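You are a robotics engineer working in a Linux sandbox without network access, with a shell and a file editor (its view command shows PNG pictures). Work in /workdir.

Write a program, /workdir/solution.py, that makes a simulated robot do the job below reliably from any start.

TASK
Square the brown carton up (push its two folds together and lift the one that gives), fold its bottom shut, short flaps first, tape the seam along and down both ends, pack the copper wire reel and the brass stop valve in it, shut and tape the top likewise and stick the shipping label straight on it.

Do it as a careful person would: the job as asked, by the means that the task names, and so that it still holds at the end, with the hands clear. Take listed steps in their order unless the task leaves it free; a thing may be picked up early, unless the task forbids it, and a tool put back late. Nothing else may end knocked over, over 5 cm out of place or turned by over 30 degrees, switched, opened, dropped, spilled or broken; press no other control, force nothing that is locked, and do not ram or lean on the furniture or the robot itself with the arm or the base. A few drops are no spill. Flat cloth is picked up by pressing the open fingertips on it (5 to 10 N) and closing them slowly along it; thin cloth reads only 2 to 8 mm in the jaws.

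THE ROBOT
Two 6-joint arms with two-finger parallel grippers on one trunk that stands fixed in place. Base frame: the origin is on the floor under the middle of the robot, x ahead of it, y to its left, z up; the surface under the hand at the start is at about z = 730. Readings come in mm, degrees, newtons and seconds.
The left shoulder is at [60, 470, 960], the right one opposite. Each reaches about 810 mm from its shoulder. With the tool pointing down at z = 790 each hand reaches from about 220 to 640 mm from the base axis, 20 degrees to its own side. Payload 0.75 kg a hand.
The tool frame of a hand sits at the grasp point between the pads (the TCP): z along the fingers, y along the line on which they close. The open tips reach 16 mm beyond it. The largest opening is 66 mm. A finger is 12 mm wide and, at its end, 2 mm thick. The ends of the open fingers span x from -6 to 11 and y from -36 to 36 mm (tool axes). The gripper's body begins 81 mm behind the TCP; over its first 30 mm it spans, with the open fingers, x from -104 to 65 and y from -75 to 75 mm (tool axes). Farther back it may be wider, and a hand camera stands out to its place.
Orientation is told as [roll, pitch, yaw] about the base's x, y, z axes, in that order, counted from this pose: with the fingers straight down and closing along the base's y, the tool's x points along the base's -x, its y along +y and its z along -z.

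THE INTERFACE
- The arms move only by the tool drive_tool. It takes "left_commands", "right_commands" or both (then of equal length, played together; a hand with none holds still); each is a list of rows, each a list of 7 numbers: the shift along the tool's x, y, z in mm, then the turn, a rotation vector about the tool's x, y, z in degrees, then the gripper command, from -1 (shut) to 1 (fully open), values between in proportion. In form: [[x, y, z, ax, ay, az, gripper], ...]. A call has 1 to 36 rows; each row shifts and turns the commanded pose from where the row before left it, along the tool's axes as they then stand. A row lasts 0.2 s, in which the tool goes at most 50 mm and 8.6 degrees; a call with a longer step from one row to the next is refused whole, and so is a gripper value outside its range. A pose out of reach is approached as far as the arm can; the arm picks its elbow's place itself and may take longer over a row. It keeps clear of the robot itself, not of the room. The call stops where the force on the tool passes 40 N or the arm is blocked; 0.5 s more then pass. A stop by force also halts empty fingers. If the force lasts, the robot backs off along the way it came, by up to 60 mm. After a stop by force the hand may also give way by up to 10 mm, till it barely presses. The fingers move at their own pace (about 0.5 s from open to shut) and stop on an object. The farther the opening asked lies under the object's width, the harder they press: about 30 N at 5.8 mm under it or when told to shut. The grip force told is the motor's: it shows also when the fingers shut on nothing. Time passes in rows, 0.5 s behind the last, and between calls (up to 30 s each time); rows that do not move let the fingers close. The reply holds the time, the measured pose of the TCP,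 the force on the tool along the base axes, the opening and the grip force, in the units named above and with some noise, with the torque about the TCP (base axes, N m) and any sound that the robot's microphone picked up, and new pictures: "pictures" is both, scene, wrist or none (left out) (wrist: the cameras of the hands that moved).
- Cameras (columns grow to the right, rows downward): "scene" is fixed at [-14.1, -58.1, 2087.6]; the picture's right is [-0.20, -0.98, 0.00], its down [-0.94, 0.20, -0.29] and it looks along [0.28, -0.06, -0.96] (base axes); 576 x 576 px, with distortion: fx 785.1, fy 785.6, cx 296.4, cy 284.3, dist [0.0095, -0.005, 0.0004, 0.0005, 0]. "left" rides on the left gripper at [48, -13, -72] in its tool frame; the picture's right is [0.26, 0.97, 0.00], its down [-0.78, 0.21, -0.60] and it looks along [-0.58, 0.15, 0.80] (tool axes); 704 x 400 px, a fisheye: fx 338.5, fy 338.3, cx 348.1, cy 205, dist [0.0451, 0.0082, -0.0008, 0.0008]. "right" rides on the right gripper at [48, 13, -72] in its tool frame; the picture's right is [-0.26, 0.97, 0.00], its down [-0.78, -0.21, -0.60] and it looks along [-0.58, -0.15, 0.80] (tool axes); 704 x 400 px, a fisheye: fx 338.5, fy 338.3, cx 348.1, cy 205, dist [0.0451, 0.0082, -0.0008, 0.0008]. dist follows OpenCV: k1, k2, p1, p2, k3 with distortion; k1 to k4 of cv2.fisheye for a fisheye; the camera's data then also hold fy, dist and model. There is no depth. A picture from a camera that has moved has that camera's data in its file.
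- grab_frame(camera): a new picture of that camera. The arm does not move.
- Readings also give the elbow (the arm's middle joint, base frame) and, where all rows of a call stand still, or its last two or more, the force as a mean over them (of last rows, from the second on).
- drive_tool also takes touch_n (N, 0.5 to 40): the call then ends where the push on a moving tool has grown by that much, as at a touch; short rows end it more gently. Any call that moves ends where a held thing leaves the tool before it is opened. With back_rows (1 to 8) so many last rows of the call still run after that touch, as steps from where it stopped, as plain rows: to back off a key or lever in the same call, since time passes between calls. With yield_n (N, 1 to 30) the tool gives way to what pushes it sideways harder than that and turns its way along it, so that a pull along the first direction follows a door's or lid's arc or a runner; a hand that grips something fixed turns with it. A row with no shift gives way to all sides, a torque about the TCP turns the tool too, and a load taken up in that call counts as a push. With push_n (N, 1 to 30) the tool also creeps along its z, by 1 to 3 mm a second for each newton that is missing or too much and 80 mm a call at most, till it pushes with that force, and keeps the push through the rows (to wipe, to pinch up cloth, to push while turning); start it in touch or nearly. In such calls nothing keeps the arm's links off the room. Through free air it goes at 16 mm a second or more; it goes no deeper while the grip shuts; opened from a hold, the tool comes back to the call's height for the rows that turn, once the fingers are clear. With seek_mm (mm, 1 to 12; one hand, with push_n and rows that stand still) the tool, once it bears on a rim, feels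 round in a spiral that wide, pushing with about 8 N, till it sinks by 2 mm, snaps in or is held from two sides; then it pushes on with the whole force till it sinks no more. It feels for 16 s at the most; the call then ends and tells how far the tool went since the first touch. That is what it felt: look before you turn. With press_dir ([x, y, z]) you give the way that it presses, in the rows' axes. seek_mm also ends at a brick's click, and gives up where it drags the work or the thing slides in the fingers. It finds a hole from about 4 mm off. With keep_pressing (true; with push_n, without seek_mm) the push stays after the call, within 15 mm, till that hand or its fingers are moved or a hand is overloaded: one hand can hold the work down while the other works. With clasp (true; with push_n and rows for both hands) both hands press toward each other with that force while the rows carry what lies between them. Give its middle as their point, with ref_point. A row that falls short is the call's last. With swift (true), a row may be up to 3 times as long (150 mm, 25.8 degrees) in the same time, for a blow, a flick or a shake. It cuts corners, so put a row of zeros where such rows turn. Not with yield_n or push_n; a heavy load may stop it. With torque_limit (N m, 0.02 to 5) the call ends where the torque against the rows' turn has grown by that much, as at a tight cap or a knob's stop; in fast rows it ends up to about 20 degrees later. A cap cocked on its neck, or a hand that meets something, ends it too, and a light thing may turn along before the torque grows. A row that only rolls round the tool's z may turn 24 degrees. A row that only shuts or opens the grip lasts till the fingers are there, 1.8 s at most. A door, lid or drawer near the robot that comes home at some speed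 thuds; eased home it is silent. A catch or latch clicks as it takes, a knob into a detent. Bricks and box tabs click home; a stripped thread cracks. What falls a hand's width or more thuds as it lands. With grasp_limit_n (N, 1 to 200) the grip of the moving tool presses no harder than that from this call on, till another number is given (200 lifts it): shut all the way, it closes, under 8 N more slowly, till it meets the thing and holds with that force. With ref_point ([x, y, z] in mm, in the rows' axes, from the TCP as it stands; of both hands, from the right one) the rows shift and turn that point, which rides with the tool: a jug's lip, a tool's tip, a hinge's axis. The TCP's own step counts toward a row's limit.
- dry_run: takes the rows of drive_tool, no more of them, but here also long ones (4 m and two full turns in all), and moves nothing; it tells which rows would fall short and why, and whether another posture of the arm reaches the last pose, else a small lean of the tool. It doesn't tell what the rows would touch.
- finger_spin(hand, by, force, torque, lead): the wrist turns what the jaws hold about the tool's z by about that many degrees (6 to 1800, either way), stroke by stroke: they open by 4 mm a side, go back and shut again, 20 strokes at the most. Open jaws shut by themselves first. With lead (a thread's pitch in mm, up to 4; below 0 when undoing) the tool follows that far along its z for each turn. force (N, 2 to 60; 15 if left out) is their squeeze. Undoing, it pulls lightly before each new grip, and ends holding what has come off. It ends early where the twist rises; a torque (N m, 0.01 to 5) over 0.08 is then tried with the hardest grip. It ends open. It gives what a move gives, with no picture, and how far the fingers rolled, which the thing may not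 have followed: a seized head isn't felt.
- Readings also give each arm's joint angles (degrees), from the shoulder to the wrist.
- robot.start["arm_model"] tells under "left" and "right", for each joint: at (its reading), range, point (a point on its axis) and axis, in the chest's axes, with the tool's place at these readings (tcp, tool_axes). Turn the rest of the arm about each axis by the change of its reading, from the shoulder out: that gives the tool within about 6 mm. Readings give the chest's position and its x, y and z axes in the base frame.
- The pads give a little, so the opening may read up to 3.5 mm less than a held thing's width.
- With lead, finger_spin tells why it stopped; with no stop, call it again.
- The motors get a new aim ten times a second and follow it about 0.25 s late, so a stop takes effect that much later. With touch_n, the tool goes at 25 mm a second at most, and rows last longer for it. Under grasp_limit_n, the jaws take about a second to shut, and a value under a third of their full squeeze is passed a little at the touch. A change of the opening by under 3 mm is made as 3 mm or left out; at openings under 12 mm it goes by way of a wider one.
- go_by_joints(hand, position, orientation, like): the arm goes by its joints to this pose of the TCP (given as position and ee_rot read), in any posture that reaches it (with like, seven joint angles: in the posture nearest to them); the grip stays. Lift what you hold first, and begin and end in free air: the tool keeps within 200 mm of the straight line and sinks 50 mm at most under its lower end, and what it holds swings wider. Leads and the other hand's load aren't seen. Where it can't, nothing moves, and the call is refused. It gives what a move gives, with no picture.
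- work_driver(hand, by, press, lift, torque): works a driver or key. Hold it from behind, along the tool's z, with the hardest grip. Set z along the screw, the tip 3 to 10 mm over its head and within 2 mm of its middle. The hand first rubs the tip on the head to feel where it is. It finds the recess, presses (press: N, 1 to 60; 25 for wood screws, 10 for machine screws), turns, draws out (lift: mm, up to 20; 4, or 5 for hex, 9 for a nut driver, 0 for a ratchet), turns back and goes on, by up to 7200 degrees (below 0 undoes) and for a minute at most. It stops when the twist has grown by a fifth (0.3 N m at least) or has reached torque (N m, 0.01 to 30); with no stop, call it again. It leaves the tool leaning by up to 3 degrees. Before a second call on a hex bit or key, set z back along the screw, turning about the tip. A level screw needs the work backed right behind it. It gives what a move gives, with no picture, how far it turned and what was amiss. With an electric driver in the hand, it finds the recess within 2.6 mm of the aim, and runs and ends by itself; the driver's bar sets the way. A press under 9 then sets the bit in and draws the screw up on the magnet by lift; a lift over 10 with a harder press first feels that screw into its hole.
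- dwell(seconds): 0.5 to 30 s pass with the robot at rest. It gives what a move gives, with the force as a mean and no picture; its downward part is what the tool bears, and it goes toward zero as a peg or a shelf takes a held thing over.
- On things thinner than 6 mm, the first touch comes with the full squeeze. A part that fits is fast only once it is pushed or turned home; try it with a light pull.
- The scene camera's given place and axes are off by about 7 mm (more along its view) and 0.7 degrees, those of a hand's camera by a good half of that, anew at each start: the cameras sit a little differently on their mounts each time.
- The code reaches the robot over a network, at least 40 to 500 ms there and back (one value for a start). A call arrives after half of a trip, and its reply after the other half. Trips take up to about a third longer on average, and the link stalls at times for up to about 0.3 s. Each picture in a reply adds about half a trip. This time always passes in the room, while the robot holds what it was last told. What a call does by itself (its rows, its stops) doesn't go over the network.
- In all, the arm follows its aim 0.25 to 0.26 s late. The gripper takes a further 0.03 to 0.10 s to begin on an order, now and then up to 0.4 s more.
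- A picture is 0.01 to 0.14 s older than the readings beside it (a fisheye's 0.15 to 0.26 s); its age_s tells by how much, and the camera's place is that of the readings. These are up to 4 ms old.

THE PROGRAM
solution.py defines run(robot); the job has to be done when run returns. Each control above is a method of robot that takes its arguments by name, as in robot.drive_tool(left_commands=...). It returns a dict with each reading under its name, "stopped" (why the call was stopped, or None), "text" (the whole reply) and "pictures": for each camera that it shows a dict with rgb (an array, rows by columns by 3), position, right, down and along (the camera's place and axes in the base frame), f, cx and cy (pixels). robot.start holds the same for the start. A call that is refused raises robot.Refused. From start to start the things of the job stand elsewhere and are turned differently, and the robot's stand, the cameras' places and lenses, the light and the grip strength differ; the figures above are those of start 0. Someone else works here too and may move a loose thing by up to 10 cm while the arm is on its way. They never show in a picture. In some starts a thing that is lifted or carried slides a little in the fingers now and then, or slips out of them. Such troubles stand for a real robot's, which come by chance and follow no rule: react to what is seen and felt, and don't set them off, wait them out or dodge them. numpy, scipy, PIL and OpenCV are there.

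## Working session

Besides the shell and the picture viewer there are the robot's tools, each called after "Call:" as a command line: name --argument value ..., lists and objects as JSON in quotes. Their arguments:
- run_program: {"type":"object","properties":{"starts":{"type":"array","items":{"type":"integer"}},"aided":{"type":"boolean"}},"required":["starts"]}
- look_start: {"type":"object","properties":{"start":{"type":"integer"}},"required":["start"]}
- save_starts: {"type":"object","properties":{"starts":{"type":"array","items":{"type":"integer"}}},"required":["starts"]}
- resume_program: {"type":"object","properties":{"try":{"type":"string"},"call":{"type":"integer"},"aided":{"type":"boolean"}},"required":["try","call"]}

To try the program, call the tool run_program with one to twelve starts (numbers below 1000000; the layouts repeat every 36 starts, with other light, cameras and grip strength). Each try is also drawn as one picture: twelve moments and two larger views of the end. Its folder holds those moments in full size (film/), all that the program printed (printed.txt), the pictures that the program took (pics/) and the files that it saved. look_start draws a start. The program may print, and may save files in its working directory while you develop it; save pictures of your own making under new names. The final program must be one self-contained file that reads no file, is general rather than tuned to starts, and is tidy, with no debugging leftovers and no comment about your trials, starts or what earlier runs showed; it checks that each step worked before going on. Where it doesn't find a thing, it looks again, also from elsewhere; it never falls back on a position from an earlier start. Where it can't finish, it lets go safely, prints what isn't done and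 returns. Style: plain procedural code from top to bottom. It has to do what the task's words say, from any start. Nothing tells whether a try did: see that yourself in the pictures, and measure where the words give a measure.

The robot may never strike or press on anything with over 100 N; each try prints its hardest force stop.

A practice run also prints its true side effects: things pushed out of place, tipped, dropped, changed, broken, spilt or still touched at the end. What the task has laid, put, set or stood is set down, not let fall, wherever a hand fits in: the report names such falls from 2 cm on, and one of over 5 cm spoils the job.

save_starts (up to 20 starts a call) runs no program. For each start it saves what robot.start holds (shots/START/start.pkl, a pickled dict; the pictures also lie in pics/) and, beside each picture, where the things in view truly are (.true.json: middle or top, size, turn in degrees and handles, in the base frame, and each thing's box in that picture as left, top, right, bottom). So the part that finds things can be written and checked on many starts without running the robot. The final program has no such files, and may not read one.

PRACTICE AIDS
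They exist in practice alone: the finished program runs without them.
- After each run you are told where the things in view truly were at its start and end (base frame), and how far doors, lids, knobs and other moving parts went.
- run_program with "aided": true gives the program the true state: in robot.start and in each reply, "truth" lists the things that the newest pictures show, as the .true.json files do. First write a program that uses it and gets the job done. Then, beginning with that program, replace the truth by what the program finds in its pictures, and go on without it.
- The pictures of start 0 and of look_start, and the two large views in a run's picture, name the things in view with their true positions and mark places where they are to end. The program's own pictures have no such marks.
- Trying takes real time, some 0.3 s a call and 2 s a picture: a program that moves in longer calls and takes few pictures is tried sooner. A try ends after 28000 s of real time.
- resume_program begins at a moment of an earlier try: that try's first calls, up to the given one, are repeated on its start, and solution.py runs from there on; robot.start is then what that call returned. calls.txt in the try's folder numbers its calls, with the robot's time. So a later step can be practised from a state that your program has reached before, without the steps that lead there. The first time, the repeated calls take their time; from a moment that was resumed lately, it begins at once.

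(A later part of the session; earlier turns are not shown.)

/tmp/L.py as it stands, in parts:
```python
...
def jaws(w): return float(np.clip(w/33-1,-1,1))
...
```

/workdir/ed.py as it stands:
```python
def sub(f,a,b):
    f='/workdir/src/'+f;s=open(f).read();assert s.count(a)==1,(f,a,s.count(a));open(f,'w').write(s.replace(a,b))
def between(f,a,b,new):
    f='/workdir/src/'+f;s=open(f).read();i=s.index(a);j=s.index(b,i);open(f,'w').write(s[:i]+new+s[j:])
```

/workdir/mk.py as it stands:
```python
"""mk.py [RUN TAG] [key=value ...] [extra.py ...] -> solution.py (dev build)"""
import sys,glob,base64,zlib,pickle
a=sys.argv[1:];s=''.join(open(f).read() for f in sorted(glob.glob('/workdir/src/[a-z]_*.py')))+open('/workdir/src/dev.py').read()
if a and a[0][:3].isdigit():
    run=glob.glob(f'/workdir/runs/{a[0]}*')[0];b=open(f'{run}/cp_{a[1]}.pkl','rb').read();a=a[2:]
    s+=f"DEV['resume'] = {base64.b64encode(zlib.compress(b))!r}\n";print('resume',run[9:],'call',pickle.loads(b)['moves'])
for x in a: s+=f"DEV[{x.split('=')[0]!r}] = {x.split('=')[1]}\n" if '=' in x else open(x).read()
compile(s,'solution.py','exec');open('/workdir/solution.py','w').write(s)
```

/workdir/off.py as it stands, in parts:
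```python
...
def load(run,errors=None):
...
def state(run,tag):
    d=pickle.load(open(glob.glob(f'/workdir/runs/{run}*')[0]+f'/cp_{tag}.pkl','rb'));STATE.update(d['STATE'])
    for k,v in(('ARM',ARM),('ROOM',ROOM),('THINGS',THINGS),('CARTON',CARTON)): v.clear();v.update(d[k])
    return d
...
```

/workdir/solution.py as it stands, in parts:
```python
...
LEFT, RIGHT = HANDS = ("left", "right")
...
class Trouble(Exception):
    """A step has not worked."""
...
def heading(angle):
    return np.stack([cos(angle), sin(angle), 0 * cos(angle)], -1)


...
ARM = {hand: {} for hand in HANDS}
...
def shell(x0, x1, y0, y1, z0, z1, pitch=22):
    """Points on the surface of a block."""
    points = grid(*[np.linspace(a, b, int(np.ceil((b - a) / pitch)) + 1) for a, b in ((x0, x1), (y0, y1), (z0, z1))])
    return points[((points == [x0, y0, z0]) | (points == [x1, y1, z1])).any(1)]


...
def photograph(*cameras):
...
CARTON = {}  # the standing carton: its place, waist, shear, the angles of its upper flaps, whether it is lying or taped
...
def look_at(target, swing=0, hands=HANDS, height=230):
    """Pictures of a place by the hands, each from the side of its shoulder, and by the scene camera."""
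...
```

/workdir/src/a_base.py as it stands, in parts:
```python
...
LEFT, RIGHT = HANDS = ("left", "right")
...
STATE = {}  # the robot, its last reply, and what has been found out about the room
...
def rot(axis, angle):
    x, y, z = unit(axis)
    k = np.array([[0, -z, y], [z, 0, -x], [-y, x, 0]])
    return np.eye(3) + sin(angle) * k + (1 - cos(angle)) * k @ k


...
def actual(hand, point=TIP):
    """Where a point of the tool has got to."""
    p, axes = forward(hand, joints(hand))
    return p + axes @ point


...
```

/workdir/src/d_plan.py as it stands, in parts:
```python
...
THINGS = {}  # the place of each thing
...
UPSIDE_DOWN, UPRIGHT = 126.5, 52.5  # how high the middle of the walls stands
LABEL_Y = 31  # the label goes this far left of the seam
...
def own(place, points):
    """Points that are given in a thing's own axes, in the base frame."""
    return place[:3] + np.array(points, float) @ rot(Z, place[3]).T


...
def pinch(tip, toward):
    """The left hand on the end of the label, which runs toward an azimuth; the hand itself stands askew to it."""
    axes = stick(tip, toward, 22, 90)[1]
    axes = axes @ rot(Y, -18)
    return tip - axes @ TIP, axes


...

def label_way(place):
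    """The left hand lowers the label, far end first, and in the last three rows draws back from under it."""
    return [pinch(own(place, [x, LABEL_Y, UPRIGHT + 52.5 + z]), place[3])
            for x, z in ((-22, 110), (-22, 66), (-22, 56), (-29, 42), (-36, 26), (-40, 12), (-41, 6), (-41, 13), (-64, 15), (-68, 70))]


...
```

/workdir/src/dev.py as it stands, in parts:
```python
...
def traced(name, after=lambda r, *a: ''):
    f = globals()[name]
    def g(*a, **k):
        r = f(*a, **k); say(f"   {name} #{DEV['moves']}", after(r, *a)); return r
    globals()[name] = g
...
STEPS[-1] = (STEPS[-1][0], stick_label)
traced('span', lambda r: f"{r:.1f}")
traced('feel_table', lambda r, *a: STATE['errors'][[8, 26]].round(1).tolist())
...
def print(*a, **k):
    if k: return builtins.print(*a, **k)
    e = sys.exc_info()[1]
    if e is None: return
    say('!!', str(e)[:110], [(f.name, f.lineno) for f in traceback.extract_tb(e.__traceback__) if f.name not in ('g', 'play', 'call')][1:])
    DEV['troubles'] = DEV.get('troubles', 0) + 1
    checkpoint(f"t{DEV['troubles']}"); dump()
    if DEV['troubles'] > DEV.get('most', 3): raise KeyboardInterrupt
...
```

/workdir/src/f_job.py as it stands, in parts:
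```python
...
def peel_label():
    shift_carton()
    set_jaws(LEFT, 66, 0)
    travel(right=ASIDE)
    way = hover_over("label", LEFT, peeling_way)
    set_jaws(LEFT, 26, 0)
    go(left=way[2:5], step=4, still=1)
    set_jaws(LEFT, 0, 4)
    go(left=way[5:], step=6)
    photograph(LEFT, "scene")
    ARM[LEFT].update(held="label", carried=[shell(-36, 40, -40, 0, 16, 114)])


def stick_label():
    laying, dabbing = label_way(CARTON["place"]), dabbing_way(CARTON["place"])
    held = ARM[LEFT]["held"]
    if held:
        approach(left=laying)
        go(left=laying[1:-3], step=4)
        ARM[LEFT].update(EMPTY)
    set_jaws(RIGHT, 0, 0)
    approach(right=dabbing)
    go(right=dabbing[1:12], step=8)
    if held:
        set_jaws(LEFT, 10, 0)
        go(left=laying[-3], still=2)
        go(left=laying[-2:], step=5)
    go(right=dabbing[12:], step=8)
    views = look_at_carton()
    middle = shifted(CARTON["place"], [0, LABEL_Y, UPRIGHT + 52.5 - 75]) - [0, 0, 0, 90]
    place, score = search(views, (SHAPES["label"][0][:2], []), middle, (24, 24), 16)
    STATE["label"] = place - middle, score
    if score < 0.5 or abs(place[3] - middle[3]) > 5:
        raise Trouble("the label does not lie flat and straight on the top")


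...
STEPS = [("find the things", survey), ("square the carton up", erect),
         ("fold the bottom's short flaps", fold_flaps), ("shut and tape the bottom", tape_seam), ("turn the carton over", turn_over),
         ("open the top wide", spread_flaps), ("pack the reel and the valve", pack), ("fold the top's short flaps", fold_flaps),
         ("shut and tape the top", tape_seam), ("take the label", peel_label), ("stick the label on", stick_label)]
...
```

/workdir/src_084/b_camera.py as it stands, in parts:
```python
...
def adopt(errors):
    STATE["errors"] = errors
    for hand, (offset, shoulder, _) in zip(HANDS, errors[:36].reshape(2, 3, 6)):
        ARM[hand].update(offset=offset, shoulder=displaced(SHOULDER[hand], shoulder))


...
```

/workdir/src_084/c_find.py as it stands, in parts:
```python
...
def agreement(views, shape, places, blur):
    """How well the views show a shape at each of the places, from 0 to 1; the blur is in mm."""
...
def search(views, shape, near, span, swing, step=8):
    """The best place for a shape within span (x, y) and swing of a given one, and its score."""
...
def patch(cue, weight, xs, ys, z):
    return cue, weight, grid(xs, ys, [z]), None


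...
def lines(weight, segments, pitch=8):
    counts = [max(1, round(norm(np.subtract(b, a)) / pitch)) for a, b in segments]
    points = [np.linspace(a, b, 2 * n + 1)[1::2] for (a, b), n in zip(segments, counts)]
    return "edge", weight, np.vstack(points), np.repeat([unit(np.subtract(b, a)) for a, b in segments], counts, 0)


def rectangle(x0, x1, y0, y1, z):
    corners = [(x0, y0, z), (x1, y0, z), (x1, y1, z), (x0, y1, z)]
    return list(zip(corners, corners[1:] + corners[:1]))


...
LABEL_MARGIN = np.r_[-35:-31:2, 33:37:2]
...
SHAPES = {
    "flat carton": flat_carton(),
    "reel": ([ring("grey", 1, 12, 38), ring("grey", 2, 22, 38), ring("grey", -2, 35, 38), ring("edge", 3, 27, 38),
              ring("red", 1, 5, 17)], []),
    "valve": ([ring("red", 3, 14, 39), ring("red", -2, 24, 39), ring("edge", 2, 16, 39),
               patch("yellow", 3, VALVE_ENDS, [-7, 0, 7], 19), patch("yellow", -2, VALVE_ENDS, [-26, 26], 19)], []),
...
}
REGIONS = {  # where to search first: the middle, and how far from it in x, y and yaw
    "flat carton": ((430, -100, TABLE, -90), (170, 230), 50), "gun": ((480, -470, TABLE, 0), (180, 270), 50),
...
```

View /workdir/v/m.png

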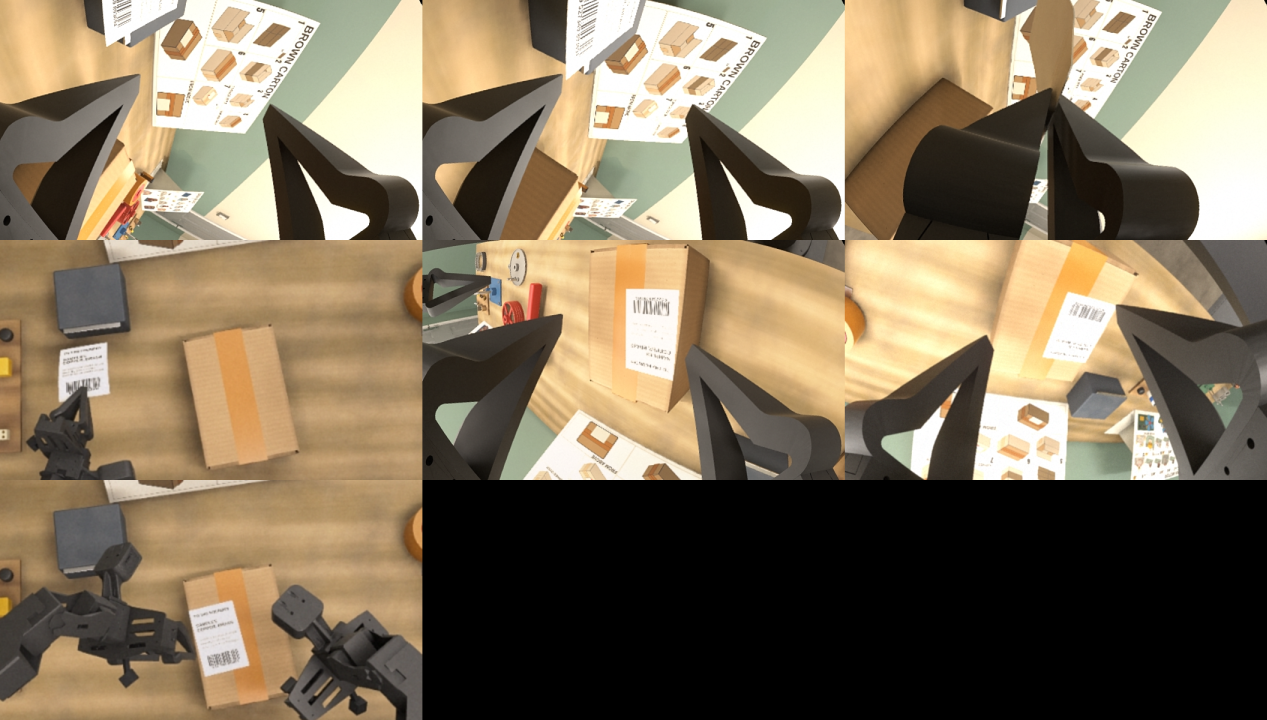

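```bash
cd /workdir; export OMP_NUM_THREADS=1 OPENBLAS_NUM_THREADS=1; python3 - <<'E'
from ed import *
sub('c_find.py','''REGIONS = {''','''HANGING_LABEL = ([(cue, weight, points @ rot(Y, -36), tangents if tangents is None else tangents @ rot(Y, -36))
                  for cue, weight, points, tangents in (  # x runs from the fingertips along the label, which droops
                      patch("white", 2, np.arange(20, 95, 10), LABEL_MARGIN, 0), lines(3, rectangle(5, 99, -38, 38, 0)[:3]),
                      patch("white", -1, np.arange(20, 95, 10), [-48, 48], 0))], [])
REGIONS = {''')
E
cat > t32.py <<'E'
exec(open('/workdir/off.py').read())
d=state('092','10');V,_=load('092_start3',d['STATE']['errors']);D=pickle.load(open('runs/092_start3/log.pkl','rb'))
v=[v for v in V if v['index']==11][0];STATE['reply']=D['log'][9];adopt(d['STATE']['errors'])
tip=actual(LEFT);exp=np.r_[tip,THINGS['label'][3]+90];print(exp)
pl,sc=search([v],HANGING_LABEL,exp,(12,12),12);print(pl,sc,(pl-exp)[:3]@rot(Z,exp[3]),pl[3]-exp[3])
print([round(agreement([v],([(m[0],1,*m[2:])],[]),pl[None],0.7)[0],2) for m in HANGING_LABEL[0]])
print('feeder',agreement([v],SHAPES['label'],THINGS['label'][None],2))
E
python3 t32.py
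```

```text
[407.8  87.5 924.5   3.5]
[408.3  91.  924.5   7.4] 0.6958103894384056 [0.7 3.5 0. ] 3.8433866352029638
[np.float64(0.8), np.float64(0.62), np.float64(0.0)]
feeder [0.2]
```

```bash
cd /workdir; python3 - <<'E'
from ed import *
sub('f_job.py','''    photograph(LEFT, "scene")
    ARM[LEFT].update(held="label", carried=[shell(-36, 40, -40, 0, 16, 114)])
''','''    pinched = np.r_[actual(LEFT), THINGS["label"][3] + 90]
    for hands in [], [RIGHT]:
        found, score = search(look_at(own(pinched, 40 * X), hands=hands), HANGING_LABEL, pinched, (8, 8), 10)
        if score > 0.42:
            STATE["label's hold"] = (found - pinched)[:3] @ heading(pinched[3] + 90), found[3] - pinched[3]
            ARM[LEFT].update(held="label", carried=[shell(-36, 40, -40, 0, 16, 114)])
            return
    raise Trouble("the label is not in the jaws")
''')
sub('f_job.py','''label_way(CARTON["place"]), dabbing''','''label_way(CARTON["place"], *STATE["label's hold"]), dabbing''')
sub('d_plan.py','''def label_way(place):
    """The left hand lowers the label, far end first, and in the last three rows draws back from under it."""
    return [pinch(own(place, [x, LABEL_Y, UPRIGHT + 52.5 + z]), place[3])''','''def label_way(place, aside=0, askew=0):
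    """The left hand lowers the label, far end first, and in the last three rows draws back from under it.
    The label may sit aside and askew in the jaws."""
    return [pinch(own(place, [x, LABEL_Y - aside, UPRIGHT + 52.5 + z]), place[3] - askew)''')
sub('dev.py','''traced('span',''','''traced('peel_label', lambda r, *a: f"{np.round(STATE[chr(108) + 'abel' + chr(39) + 's hold'], 1).tolist()} sc {STATE['score']:.2f}")
STEPS[-2] = (STEPS[-2][0], peel_label)
traced('span',''')
E
for d in runs/053_* runs/074_* runs/072_*; do echo $d $(stat -c %y $d/solution.py | cut -c12-19) $(stat -c %y $d/film.png | cut -c12-19) $(tail -1 $d/calls.txt) $(ls $d/pics | grep -c png); done; nproc
```

```text
runs/053_start1 00:02:02 00:00:00 40 44.9 s grab_frame 23
runs/053_start12 00:01:30 00:00:00 40 46.5 s grab_frame 23
runs/053_start16 00:02:05 00:00:00 40 41.2 s grab_frame 23
runs/053_start21 00:02:47 00:00:00 40 46.4 s grab_frame 23
runs/053_start23 00:02:12 00:00:00 40 50.6 s grab_frame 23
runs/053_start24 00:02:12 00:00:00 40 42.1 s grab_frame 23
runs/053_start25 00:01:30 00:00:00 40 47.2 s grab_frame 23
runs/053_start26 00:02:47 00:00:00 40 41.2 s grab_frame 23
runs/053_start32 00:02:51 00:00:00 40 43.3 s grab_frame 23
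runs/053_start34 00:01:32 00:00:00 40 47.7 s grab_frame 23
runs/053_start4 00:02:51 00:00:00 40 45.7 s grab_frame 23
runs/053_start8 00:01:31 00:00:00 40 42.5 s grab_frame 23
runs/074_start0 03:14:24 00:00:00 249 718.9 s grab_frame 121
runs/074_start3 03:14:21 00:00:00 412 1131.8 s grab_frame 156
runs/074_start4 03:14:24 00:00:00 265 664.5 s grab_frame 133
runs/074_start5 03:13:17 00:00:00 269 689.3 s grab_frame 127
runs/072_start0 02:50:59 00:00:00 54 140.4 s go_by_joints 27
runs/072_start2 02:51:01 23
runs/072_start3 02:50:57 00:00:00 43 100.5 s go_by_joints 26
runs/072_start4 02:51:01 00:00:00 42 83.8 s go_by_joints 24
2stat: cannot statx 'runs/072_start2/film.png': No such file or directory
tail: cannot open 'runs/072_start2/calls.txt' for reading: No such file or directory
```

```bash
cd /workdir
cat sm.py; python3 mk.py most=3
```

```text
"""sm.py RUN [-v]: short report of all starts of a run"""
import sys,glob,re
for d in sorted(glob.glob(f'/workdir/runs/{sys.argv[1]}*')):
    L=open(d+'/say.txt').read().split('\n');print('#####',d[14:]);step=''
    for k,l in enumerate(L):
        if l.startswith('=='): step=l;continue
        e=re.search(r'err \[([^\]]*)\]',l);big=e and max(abs(float(x)) for x in e[1].split(',')[:2 if 'reel' in l else 3])>3.5
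        odd='False' in l or l.startswith(('ERR','FAIL','!!')) or 'stopped' in l or 'reach' in l or 'thud' in l or 'stick_label' in l or 'blocked' in l
        if big or odd or '-v' in sys.argv or any(x.startswith(('ERR','FAIL')) for x in L[k+1:k+3]):
            print((step+'\n' if step else '')+l[:210]);step=''
    print('   end:',[l for l in L if l.startswith('==')][-1])
```

Call:
run_program --starts '[0,4,5,6]' --aided true

```text
start 0: the program ran to its end; ended at 1229 s after 385 calls; force stops 0; side effects: none; picture: runs/093_start0/film.png
truly, at the start (base frame, mm): brown carton middle [443.0, -163.0, 732.0], turned -92.0 degrees; copper wire reel middle [310.0, 127.0, 749.0], turned 87.0 degrees; brown carton inside top [399.0, -162.0, 808.0], turned -92.0 degrees; brass stop valve middle [411.0, 3.0, 750.0], turned 95.0 degrees; shipping label middle [545.0, 59.0, 805.0], turned -120.0 degrees; brown carton back bottom flap middle [350.0, -310.0, 741.0], turned to 0.0 degrees (shut 90.0, open 0.0); brown carton back wall middle [438.0, -313.0, 741.0], turned to 178.0 degrees (shut 90.0, open 0.0); terminal block middle [357.0, 233.0, 748.0], turned -90.0 degrees; brown carton front bottom flap middle [355.0, -160.0, 732.0], turned to 0.0 degrees (shut 90.0, open 0.0); brown carton back top flap middle [527.0, -316.0, 741.0], turned to 0.0 degrees (shut 90.0, open 0.0); brown carton left bottom flap middle [360.0, -125.0, 738.0], turned to 0.0 degrees (shut 90.0, open 0.0); brown carton left wall middle [445.0, -128.0, 738.0], turned to 2.0 degrees (shut 90.0, open 0.0); terminal cover middle [481.0, 236.0, 751.0], turned -90.0 degrees; label feeder middle [568.0, 45.0, 767.0], turned -120.0 degrees; shaft cap middle [419.0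, 275.0, 746.0], turned -90.0 degrees; brown carton front top flap middle [532.0, -166.0, 732.0], turned to 0.0 degrees (shut 90.0, open 0.0)
truly, at the end (base frame, mm): brown carton middle [390.0, -70.0, 782.0], turned 7.0 degrees; shipping label middle [400.0, -116.0, 835.0], turned -83.0 degrees; red tape gun middle [426.0, -565.0, 759.0], turned 6.0 degrees; ball bearing middle [419.0, 385.0, 745.0], turned -90.0 degrees; ball bearing middle [357.0, 385.0, 745.0], turned -90.0 degrees; shaft sleeve middle [481.0, 385.0, 745.0], turned -90.0 degrees; thumb nut middle [419.0, 330.0, 747.0], turned 90.0 degrees; thumb nut middle [357.0, 330.0, 747.0], turned 90.0 degrees; thumb nut middle [481.0, 330.0, 747.0], turned 90.0 degrees; dust collar middle [543.0, 385.0, 744.0], turned -90.0 degrees; brown carton back top flap middle [402.0, -185.0, 833.0], turned to 90.2 degrees (shut 90.0, open 0.0); shaft cap middle [419.0, 275.0, 746.0], turned -90.0 degrees; motor parts board middle [450.0, 302.0, 735.0], turned -90.0 degrees; thumb nut middle [543.0, 330.0, 747.0], turned 90.0 degrees; brown carton back wall middle [406.0, -222.0, 782.0], turned to 89.4 degrees (shut 90.0, open 0.0); capacitor middle [543.0, 275.0, 766.0], turned -90.0 degrees
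truly, parts that move: brown carton back bottom flap turns from 90 (shut) to 0 (open) degrees: 0 at the start, 0 to 91 on the way, 90 at the end; brown carton back wall turns from 90 (shut) to 0 (open) degrees: 178 at the start, 45 to 178 on the way, 89.4 at the end; brown carton front bottom flap turns from 90 (shut) to 0 (open) degrees: 0 at the start, -1.5 to 90.7 on the way, 90 at the end; brown carton back top flap turns from 90 (shut) to 0 (open) degrees: 0 at the start, -56.9 to 91.2 on the way, 90.2 at the end; brown carton left bottom flap turns from 90 (shut) to 0 (open) degrees: 0 at the start, 0 to 150.6 on the way, 89.7 at the end; brown carton left wall turns from 90 (shut) to 0 (open) degrees: 2 at the start, 2 to 135 on the way, 90.6 at the end; brown carton front top flap turns from 90 (shut) to 0 (open) degrees: 0 at the start, -51.1 to 90.8 on the way, 90.5 at the end; brown carton left top flap turns from 90 (shut) to 0 (open) degrees: 0 at the start, 0 to 147.3 on the way, 91.7 at the end

start 4: the program ran to its end; ended at 1079 s after 363 calls; force stops 0; side effects: none; picture: runs/093_start4/film.png
truly, at the start (base frame, mm): brown carton middle [420.0, -130.0, 732.0], turned -90.0 degrees; copper wire reel middle [314.0, 155.0, 749.0], turned -109.0 degrees; brown carton inside top [375.0, -130.0, 808.0], turned -90.0 degrees; brass stop valve middle [384.0, 50.0, 750.0], turned -174.0 degrees; shipping label middle [515.0, 105.0, 805.0], turned -90.0 degrees; terminal block middle [357.0, 283.0, 748.0], turned -90.0 degrees; brown carton left bottom flap middle [335.0, -95.0, 738.0], turned to 0.0 degrees (shut 90.0, open 0.0); brown carton front bottom flap middle [331.0, -130.0, 732.0], turned to 0.0 degrees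 (shut 90.0, open 0.0); label feeder middle [541.0, 105.0, 767.0], turned -90.0 degrees; terminal cover middle [481.0, 286.0, 751.0], turned -90.0 degrees; shaft cap middle [419.0, 325.0, 746.0], turned -90.0 degrees; brown carton left wall middle [420.0, -95.0, 738.0], turned to 2.0 degrees (shut 90.0, open 0.0); brown carton back bottom flap middle [331.0, -280.0, 741.0], turned to 0.0 degrees (shut 90.0, open 0.0); thumb nut middle [357.0, 380.0, 747.0], turned 90.0 degrees; brown carton back wall middle [420.0, -280.0, 741.0], turned to 178.0 degrees (shut 90.0, open 0.0); speed knob middle [543.0, 270.0, 748.0], turned -90.0 degrees
truly, at the end (base frame, mm): brown carton middle [388.0, -74.0, 782.0], turned 7.0 degrees; shipping label middle [398.0, -119.0, 835.0], turned -83.0 degrees; red tape gun middle [451.0, -501.0, 759.0], turned 6.0 degrees; ball bearing middle [419.0, 435.0, 745.0], turned -90.0 degrees; ball bearing middle [357.0, 435.0, 745.0], turned -90.0 degrees; thumb nut middle [419.0, 380.0, 747.0], turned 90.0 degrees; thumb nut middle [357.0, 380.0, 747.0], turned 90.0 degrees; shaft sleeve middle [481.0, 435.0, 745.0], turned -90.0 degrees; thumb nut middle [481.0, 380.0, 747.0], turned 90.0 degrees; shaft cap middle [419.0, 325.0, 746.0], turned -90.0 degrees; dust collar middle [543.0, 435.0, 744.0], turned -90.0 degrees; motor foot middle [460.0, 595.0, 786.0], turned -90.0 degrees; motor parts board middle [450.0, 352.0, 735.0], turned -90.0 degrees; brown carton back top flap middle [402.0, -189.0, 833.0], turned to 90.1 degrees (shut 90.0, open 0.0); thumb nut middle [543.0, 380.0, 747.0], turned 90.0 degrees; capacitor middle [543.0, 325.0, 766.0], turned -90.0 degrees
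truly, parts that move: brown carton left bottom flap turns from 90 (shut) to 0 (open) degrees: 0 at the start, 0 to 146.8 on the way, 89.7 at the end; brown carton front bottom flap turns from 90 (shut) to 0 (open) degrees: 0 at the start, -1.5 to 90.9 on the way, 90 at the end; brown carton left wall turns from 90 (shut) to 0 (open) degrees: 2 at the start, 2 to 135 on the way, 90 at the end; brown carton back bottom flap turns from 90 (shut) to 0 (open) degrees: 0 at the start, 0 to 90.9 on the way, 90 at the end; brown carton back wall turns from 90 (shut) to 0 (open) degrees: 178 at the start, 45 to 178 on the way, 90 at the end; brown carton back top flap turns from 90 (shut) to 0 (open) degrees: 0 at the start, -55.1 to 91.3 on the way, 90.1 at the end; brown carton front top flap turns from 90 (shut) to 0 (open) degrees: 0 at the start, -50.2 to 91.2 on the way, 90.3 at the end; brown carton left top flap turns from 90 (shut) to 0 (open) degrees: 0 at the start, 0 to 145.4 on the way, 90.4 at the end

start 5: the program ran to its end; ended at 1380 s after 506 calls; force stops 0; side effects: none; picture: runs/093_start5/film.png
truly, at the start (base frame, mm): copper wire reel middle [313.0, 93.0, 749.0], turned 0.0 degrees; brown carton inside top [416.0, -63.0, 808.0], turned -87.0 degrees; brass stop valve middle [496.0, 127.0, 750.0], turned -89.0 degrees; shipping label middle [565.0, 136.0, 805.0], turned -89.0 degrees; brown carton back bottom flap middle [378.0, -214.0, 741.0], turned to 0.0 degrees (shut 90.0, open 0.0); brown carton front bottom flap middle [372.0, -65.0, 732.0], turned to 0.0 degrees (shut 90.0, open 0.0); brown carton back wall middle [467.0, -211.0, 741.0], turned to 178.0 degrees (shut 90.0, open 0.0); brown carton left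 bottom flap middle [374.0, -29.0, 738.0], turned to 0.0 degrees (shut 90.0, open 0.0); brown carton left wall middle [459.0, -26.0, 738.0], turned to 2.0 degrees (shut 90.0, open 0.0); brown carton back top flap middle [556.0, -207.0, 741.0], turned to 0.0 degrees (shut 90.0, open 0.0); brown carton front top flap middle [549.0, -57.0, 732.0], turned to 0.0 degrees (shut 90.0, open 0.0); brown carton left top flap middle [544.0, -22.0, 738.0], turned to 0.0 degrees (shut 90.0, open 0.0); label feeder middle [591.0, 137.0, 767.0], turned -89.0 degrees; terminal block middle [357.0, 333.0, 748.0], turned -90.0 degrees; carton leaflet middle [767.0, -192.0, 863.0], turned -86.0 degrees; red tape gun middle [463.0, -476.0, 759.0], turned 7.0 degrees
truly, at the end (base frame, mm): brown carton middle [412.0, -51.0, 782.0], turned 6.0 degrees; copper wire reel middle [418.0, -117.0, 752.0], turned 26.0 degrees; brown carton inside top [420.0, -128.0, 738.0], turned 6.0 degrees; brass stop valve middle [376.0, -138.0, 775.0], turned 169.0 degrees; shipping label middle [565.0, 136.0, 805.0], turned -89.0 degrees; brown carton front top flap middle [410.0, -35.0, 867.0], turned to -25.7 degrees (shut 90.0, open 0.0); brown carton back top flap middle [429.0, -222.0, 867.0], turned to -28.6 degrees (shut 90.0, open 0.0); brown carton left top flap middle [333.0, -138.0, 801.0], turned to 138.9 degrees (shut 90.0, open 0.0); brown carton right top flap middle [530.0, -115.0, 868.0], turned to 0.3 degrees (shut 90.0, open 0.0); brown carton left wall middle [308.0, -140.0, 783.0], turned to 90.5 degrees (shut 90.0, open 0.0); brown carton back wall middle [427.0, -204.0, 783.0], turned to 89.5 degrees (shut 90.0, open 0.0); brown carton left bottom flap middle [346.0, -136.0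, 736.0], turned to 89.7 degrees (shut 90.0, open 0.0); brown carton front bottom flap middle [416.0, -89.0, 732.0], turned to 89.8 degrees (shut 90.0, open 0.0); brown carton back bottom flap middle [423.0, -166.0, 732.0], turned to 89.9 degrees (shut 90.0, open 0.0); brown carton right wall middle [531.0, -116.0, 783.0], turned to 90.5 degrees (shut 90.0, open 0.0); brown carton right bottom flap middle [493.0, -119.0, 736.0], turned to 89.7 degrees (shut 90.0, open 0.0)
truly, parts that move: brown carton back bottom flap turns from 90 (shut) to 0 (open) degrees: 0 at the start, 0 to 91 on the way, 89.9 at the end; brown carton front bottom flap turns from 90 (shut) to 0 (open) degrees: 0 at the start, -1.5 to 90.8 on the way, 89.8 at the end; brown carton back wall turns from 90 (shut) to 0 (open) degrees: 178 at the start, 45 to 178 on the way, 89.5 at the end; brown carton left bottom flap turns from 90 (shut) to 0 (open) degrees: 0 at the start, 0 to 152.6 on the way, 89.7 at the end; brown carton left wall turns from 90 (shut) to 0 (open) degrees: 2 at the start, 2 to 135 on the way, 90.5 at the end; brown carton back top flap turns from 90 (shut) to 0 (open) degrees: 0 at the start, -56.8 to 6 on the way, -28.6 at the end; brown carton front top flap turns from 90 (shut) to 0 (open) degrees: 0 at the start, -51.3 to 2 on the way, -25.7 at the end; brown carton left top flap turns from 90 (shut) to 0 (open) degrees: 0 at the start, 0 to 151.7 on the way, 138.9 at the end

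start 6: the program ran to its end; ended at 655 s after 270 calls; force stops 0; side effects: carton back is still touched; picture: runs/093_start6/film.png
truly, at the start (base frame, mm): brown carton middle [420.0, -130.0, 732.0], turned -90.0 degrees; copper wire reel middle [311.0, 153.0, 749.0], turned -101.0 degrees; brown carton inside top [375.0, -130.0, 808.0], turned -90.0 degrees; brass stop valve middle [399.0, 22.0, 750.0], turned -178.0 degrees; shipping label middle [515.0, 105.0, 805.0], turned -90.0 degrees; brown carton front bottom flap middle [331.0, -130.0, 732.0], turned to 0.0 degrees (shut 90.0, open 0.0); brown carton back wall middle [420.0, -280.0, 741.0], turned to 178.0 degrees (shut 90.0, open 0.0); brown carton back bottom flap middle [331.0, -280.0, 741.0], turned to 0.0 degrees (shut 90.0, open 0.0); brown carton left bottom flap middle [335.0, -95.0, 738.0], turned to 0.0 degrees (shut 90.0, open 0.0); brown carton left wall middle [420.0, -95.0, 738.0], turned to 2.0 degrees (shut 90.0, open 0.0); brown carton front top flap middle [509.0, -130.0, 732.0], turned to 0.0 degrees (shut 90.0, open 0.0); brown carton left top flap middle [505.0, -95.0, 738.0], turned to 0.0 degrees (shut 90.0, open 0.0); brown carton back top flap middle [509.0, -280.0, 741.0], turned to 0.0 degrees (shut 90.0, open 0.0); label feeder middle [541.0, 105.0, 767.0], turned -90.0 degrees; terminal block middle [357.0, 283.0, 748.0], turned -90.0 degrees; terminal cover middle [481.0, 286.0, 751.0], turned -90.0 degrees
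truly, at the end (base frame, mm): brown carton middle [392.0, -123.0, 732.0], turned -100.0 degrees; copper wire reel middle [311.0, 153.0, 749.0], turned -101.0 degrees; brown carton inside top [348.0, -115.0, 808.0], turned -100.0 degrees; brass stop valve middle [317.0, 68.0, 750.0], turned 34.0 degrees; shipping label middle [515.0, 105.0, 805.0], turned -90.0 degrees; brown carton left bottom flap middle [314.0, -74.0, 738.0], turned to 0.1 degrees (shut 90.0, open 0.0); brown carton left wall middle [398.0, -88.0, 738.0], turned to 2.0 degrees (shut 90.0, open 0.0); brown carton front bottom flap middle [304.0, -108.0, 732.0], turned to 0.1 degrees (shut 90.0, open 0.0); brown carton right wall middle [360.0, -305.0, 734.0], turned to 2.0 degrees (shut 90.0, open 0.0); brown carton right bottom flap middle [276.0, -290.0, 734.0], turned to 0.1 degrees (shut 90.0, open 0.0); brown carton back wall middle [366.0, -271.0, 741.0], turned to 178.0 degrees (shut 90.0, open 0.0); brown carton left top flap middle [482.0, -103.0, 738.0], turned to 0.2 degrees (shut 90.0, open 0.0); brown carton right top flap middle [443.0, -320.0, 734.0], turned to -0.0 degrees (shut 90.0, open 0.0); brown carton back bottom flap middle [278.0, -255.0, 741.0], turned to 0.3 degrees (shut 90.0, open 0.0); brown carton front top flap middle [479.0, -138.0, 732.0], turned to 0.0 degrees (shut 90.0, open 0.0); brown carton back top flap middle [453.0, -286.0, 741.0], turned to 0.4 degrees (shut 90.0, open 0.0)
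truly, parts that move: brown carton front bottom flap turns from 90 (shut) to 0 (open) degrees: 0 at the start, 0 to 0.2 on the way, 0.1 at the end; brown carton back wall turns from 90 (shut) to 0 (open) degrees: 178 at the start, 178 to 178 on the way, 178 at the end; brown carton back bottom flap turns from 90 (shut) to 0 (open) degrees: 0 at the start, 0 to 0.5 on the way, 0.3 at the end; brown carton left bottom flap turns from 90 (shut) to 0 (open) degrees: 0 at the start, 0 to 0.4 on the way, 0.1 at the end; brown carton left wall turns from 90 (shut) to 0 (open) degrees: 2 at the start, 2 to 2 on the way, 2 at the end; brown carton front top flap turns from 90 (shut) to 0 (open) degrees: 0 at the start, 0 to 0.1 on the way, 0 at the end; brown carton left top flap turns from 90 (shut) to 0 (open) degrees: 0 at the start, 0 to 0.2 on the way, 0.2 at the end; brown carton back top flap turns from 90 (shut) to 0 (open) degrees: 0 at the start, 0 to 0.5 on the way, 0.4 at the end
```

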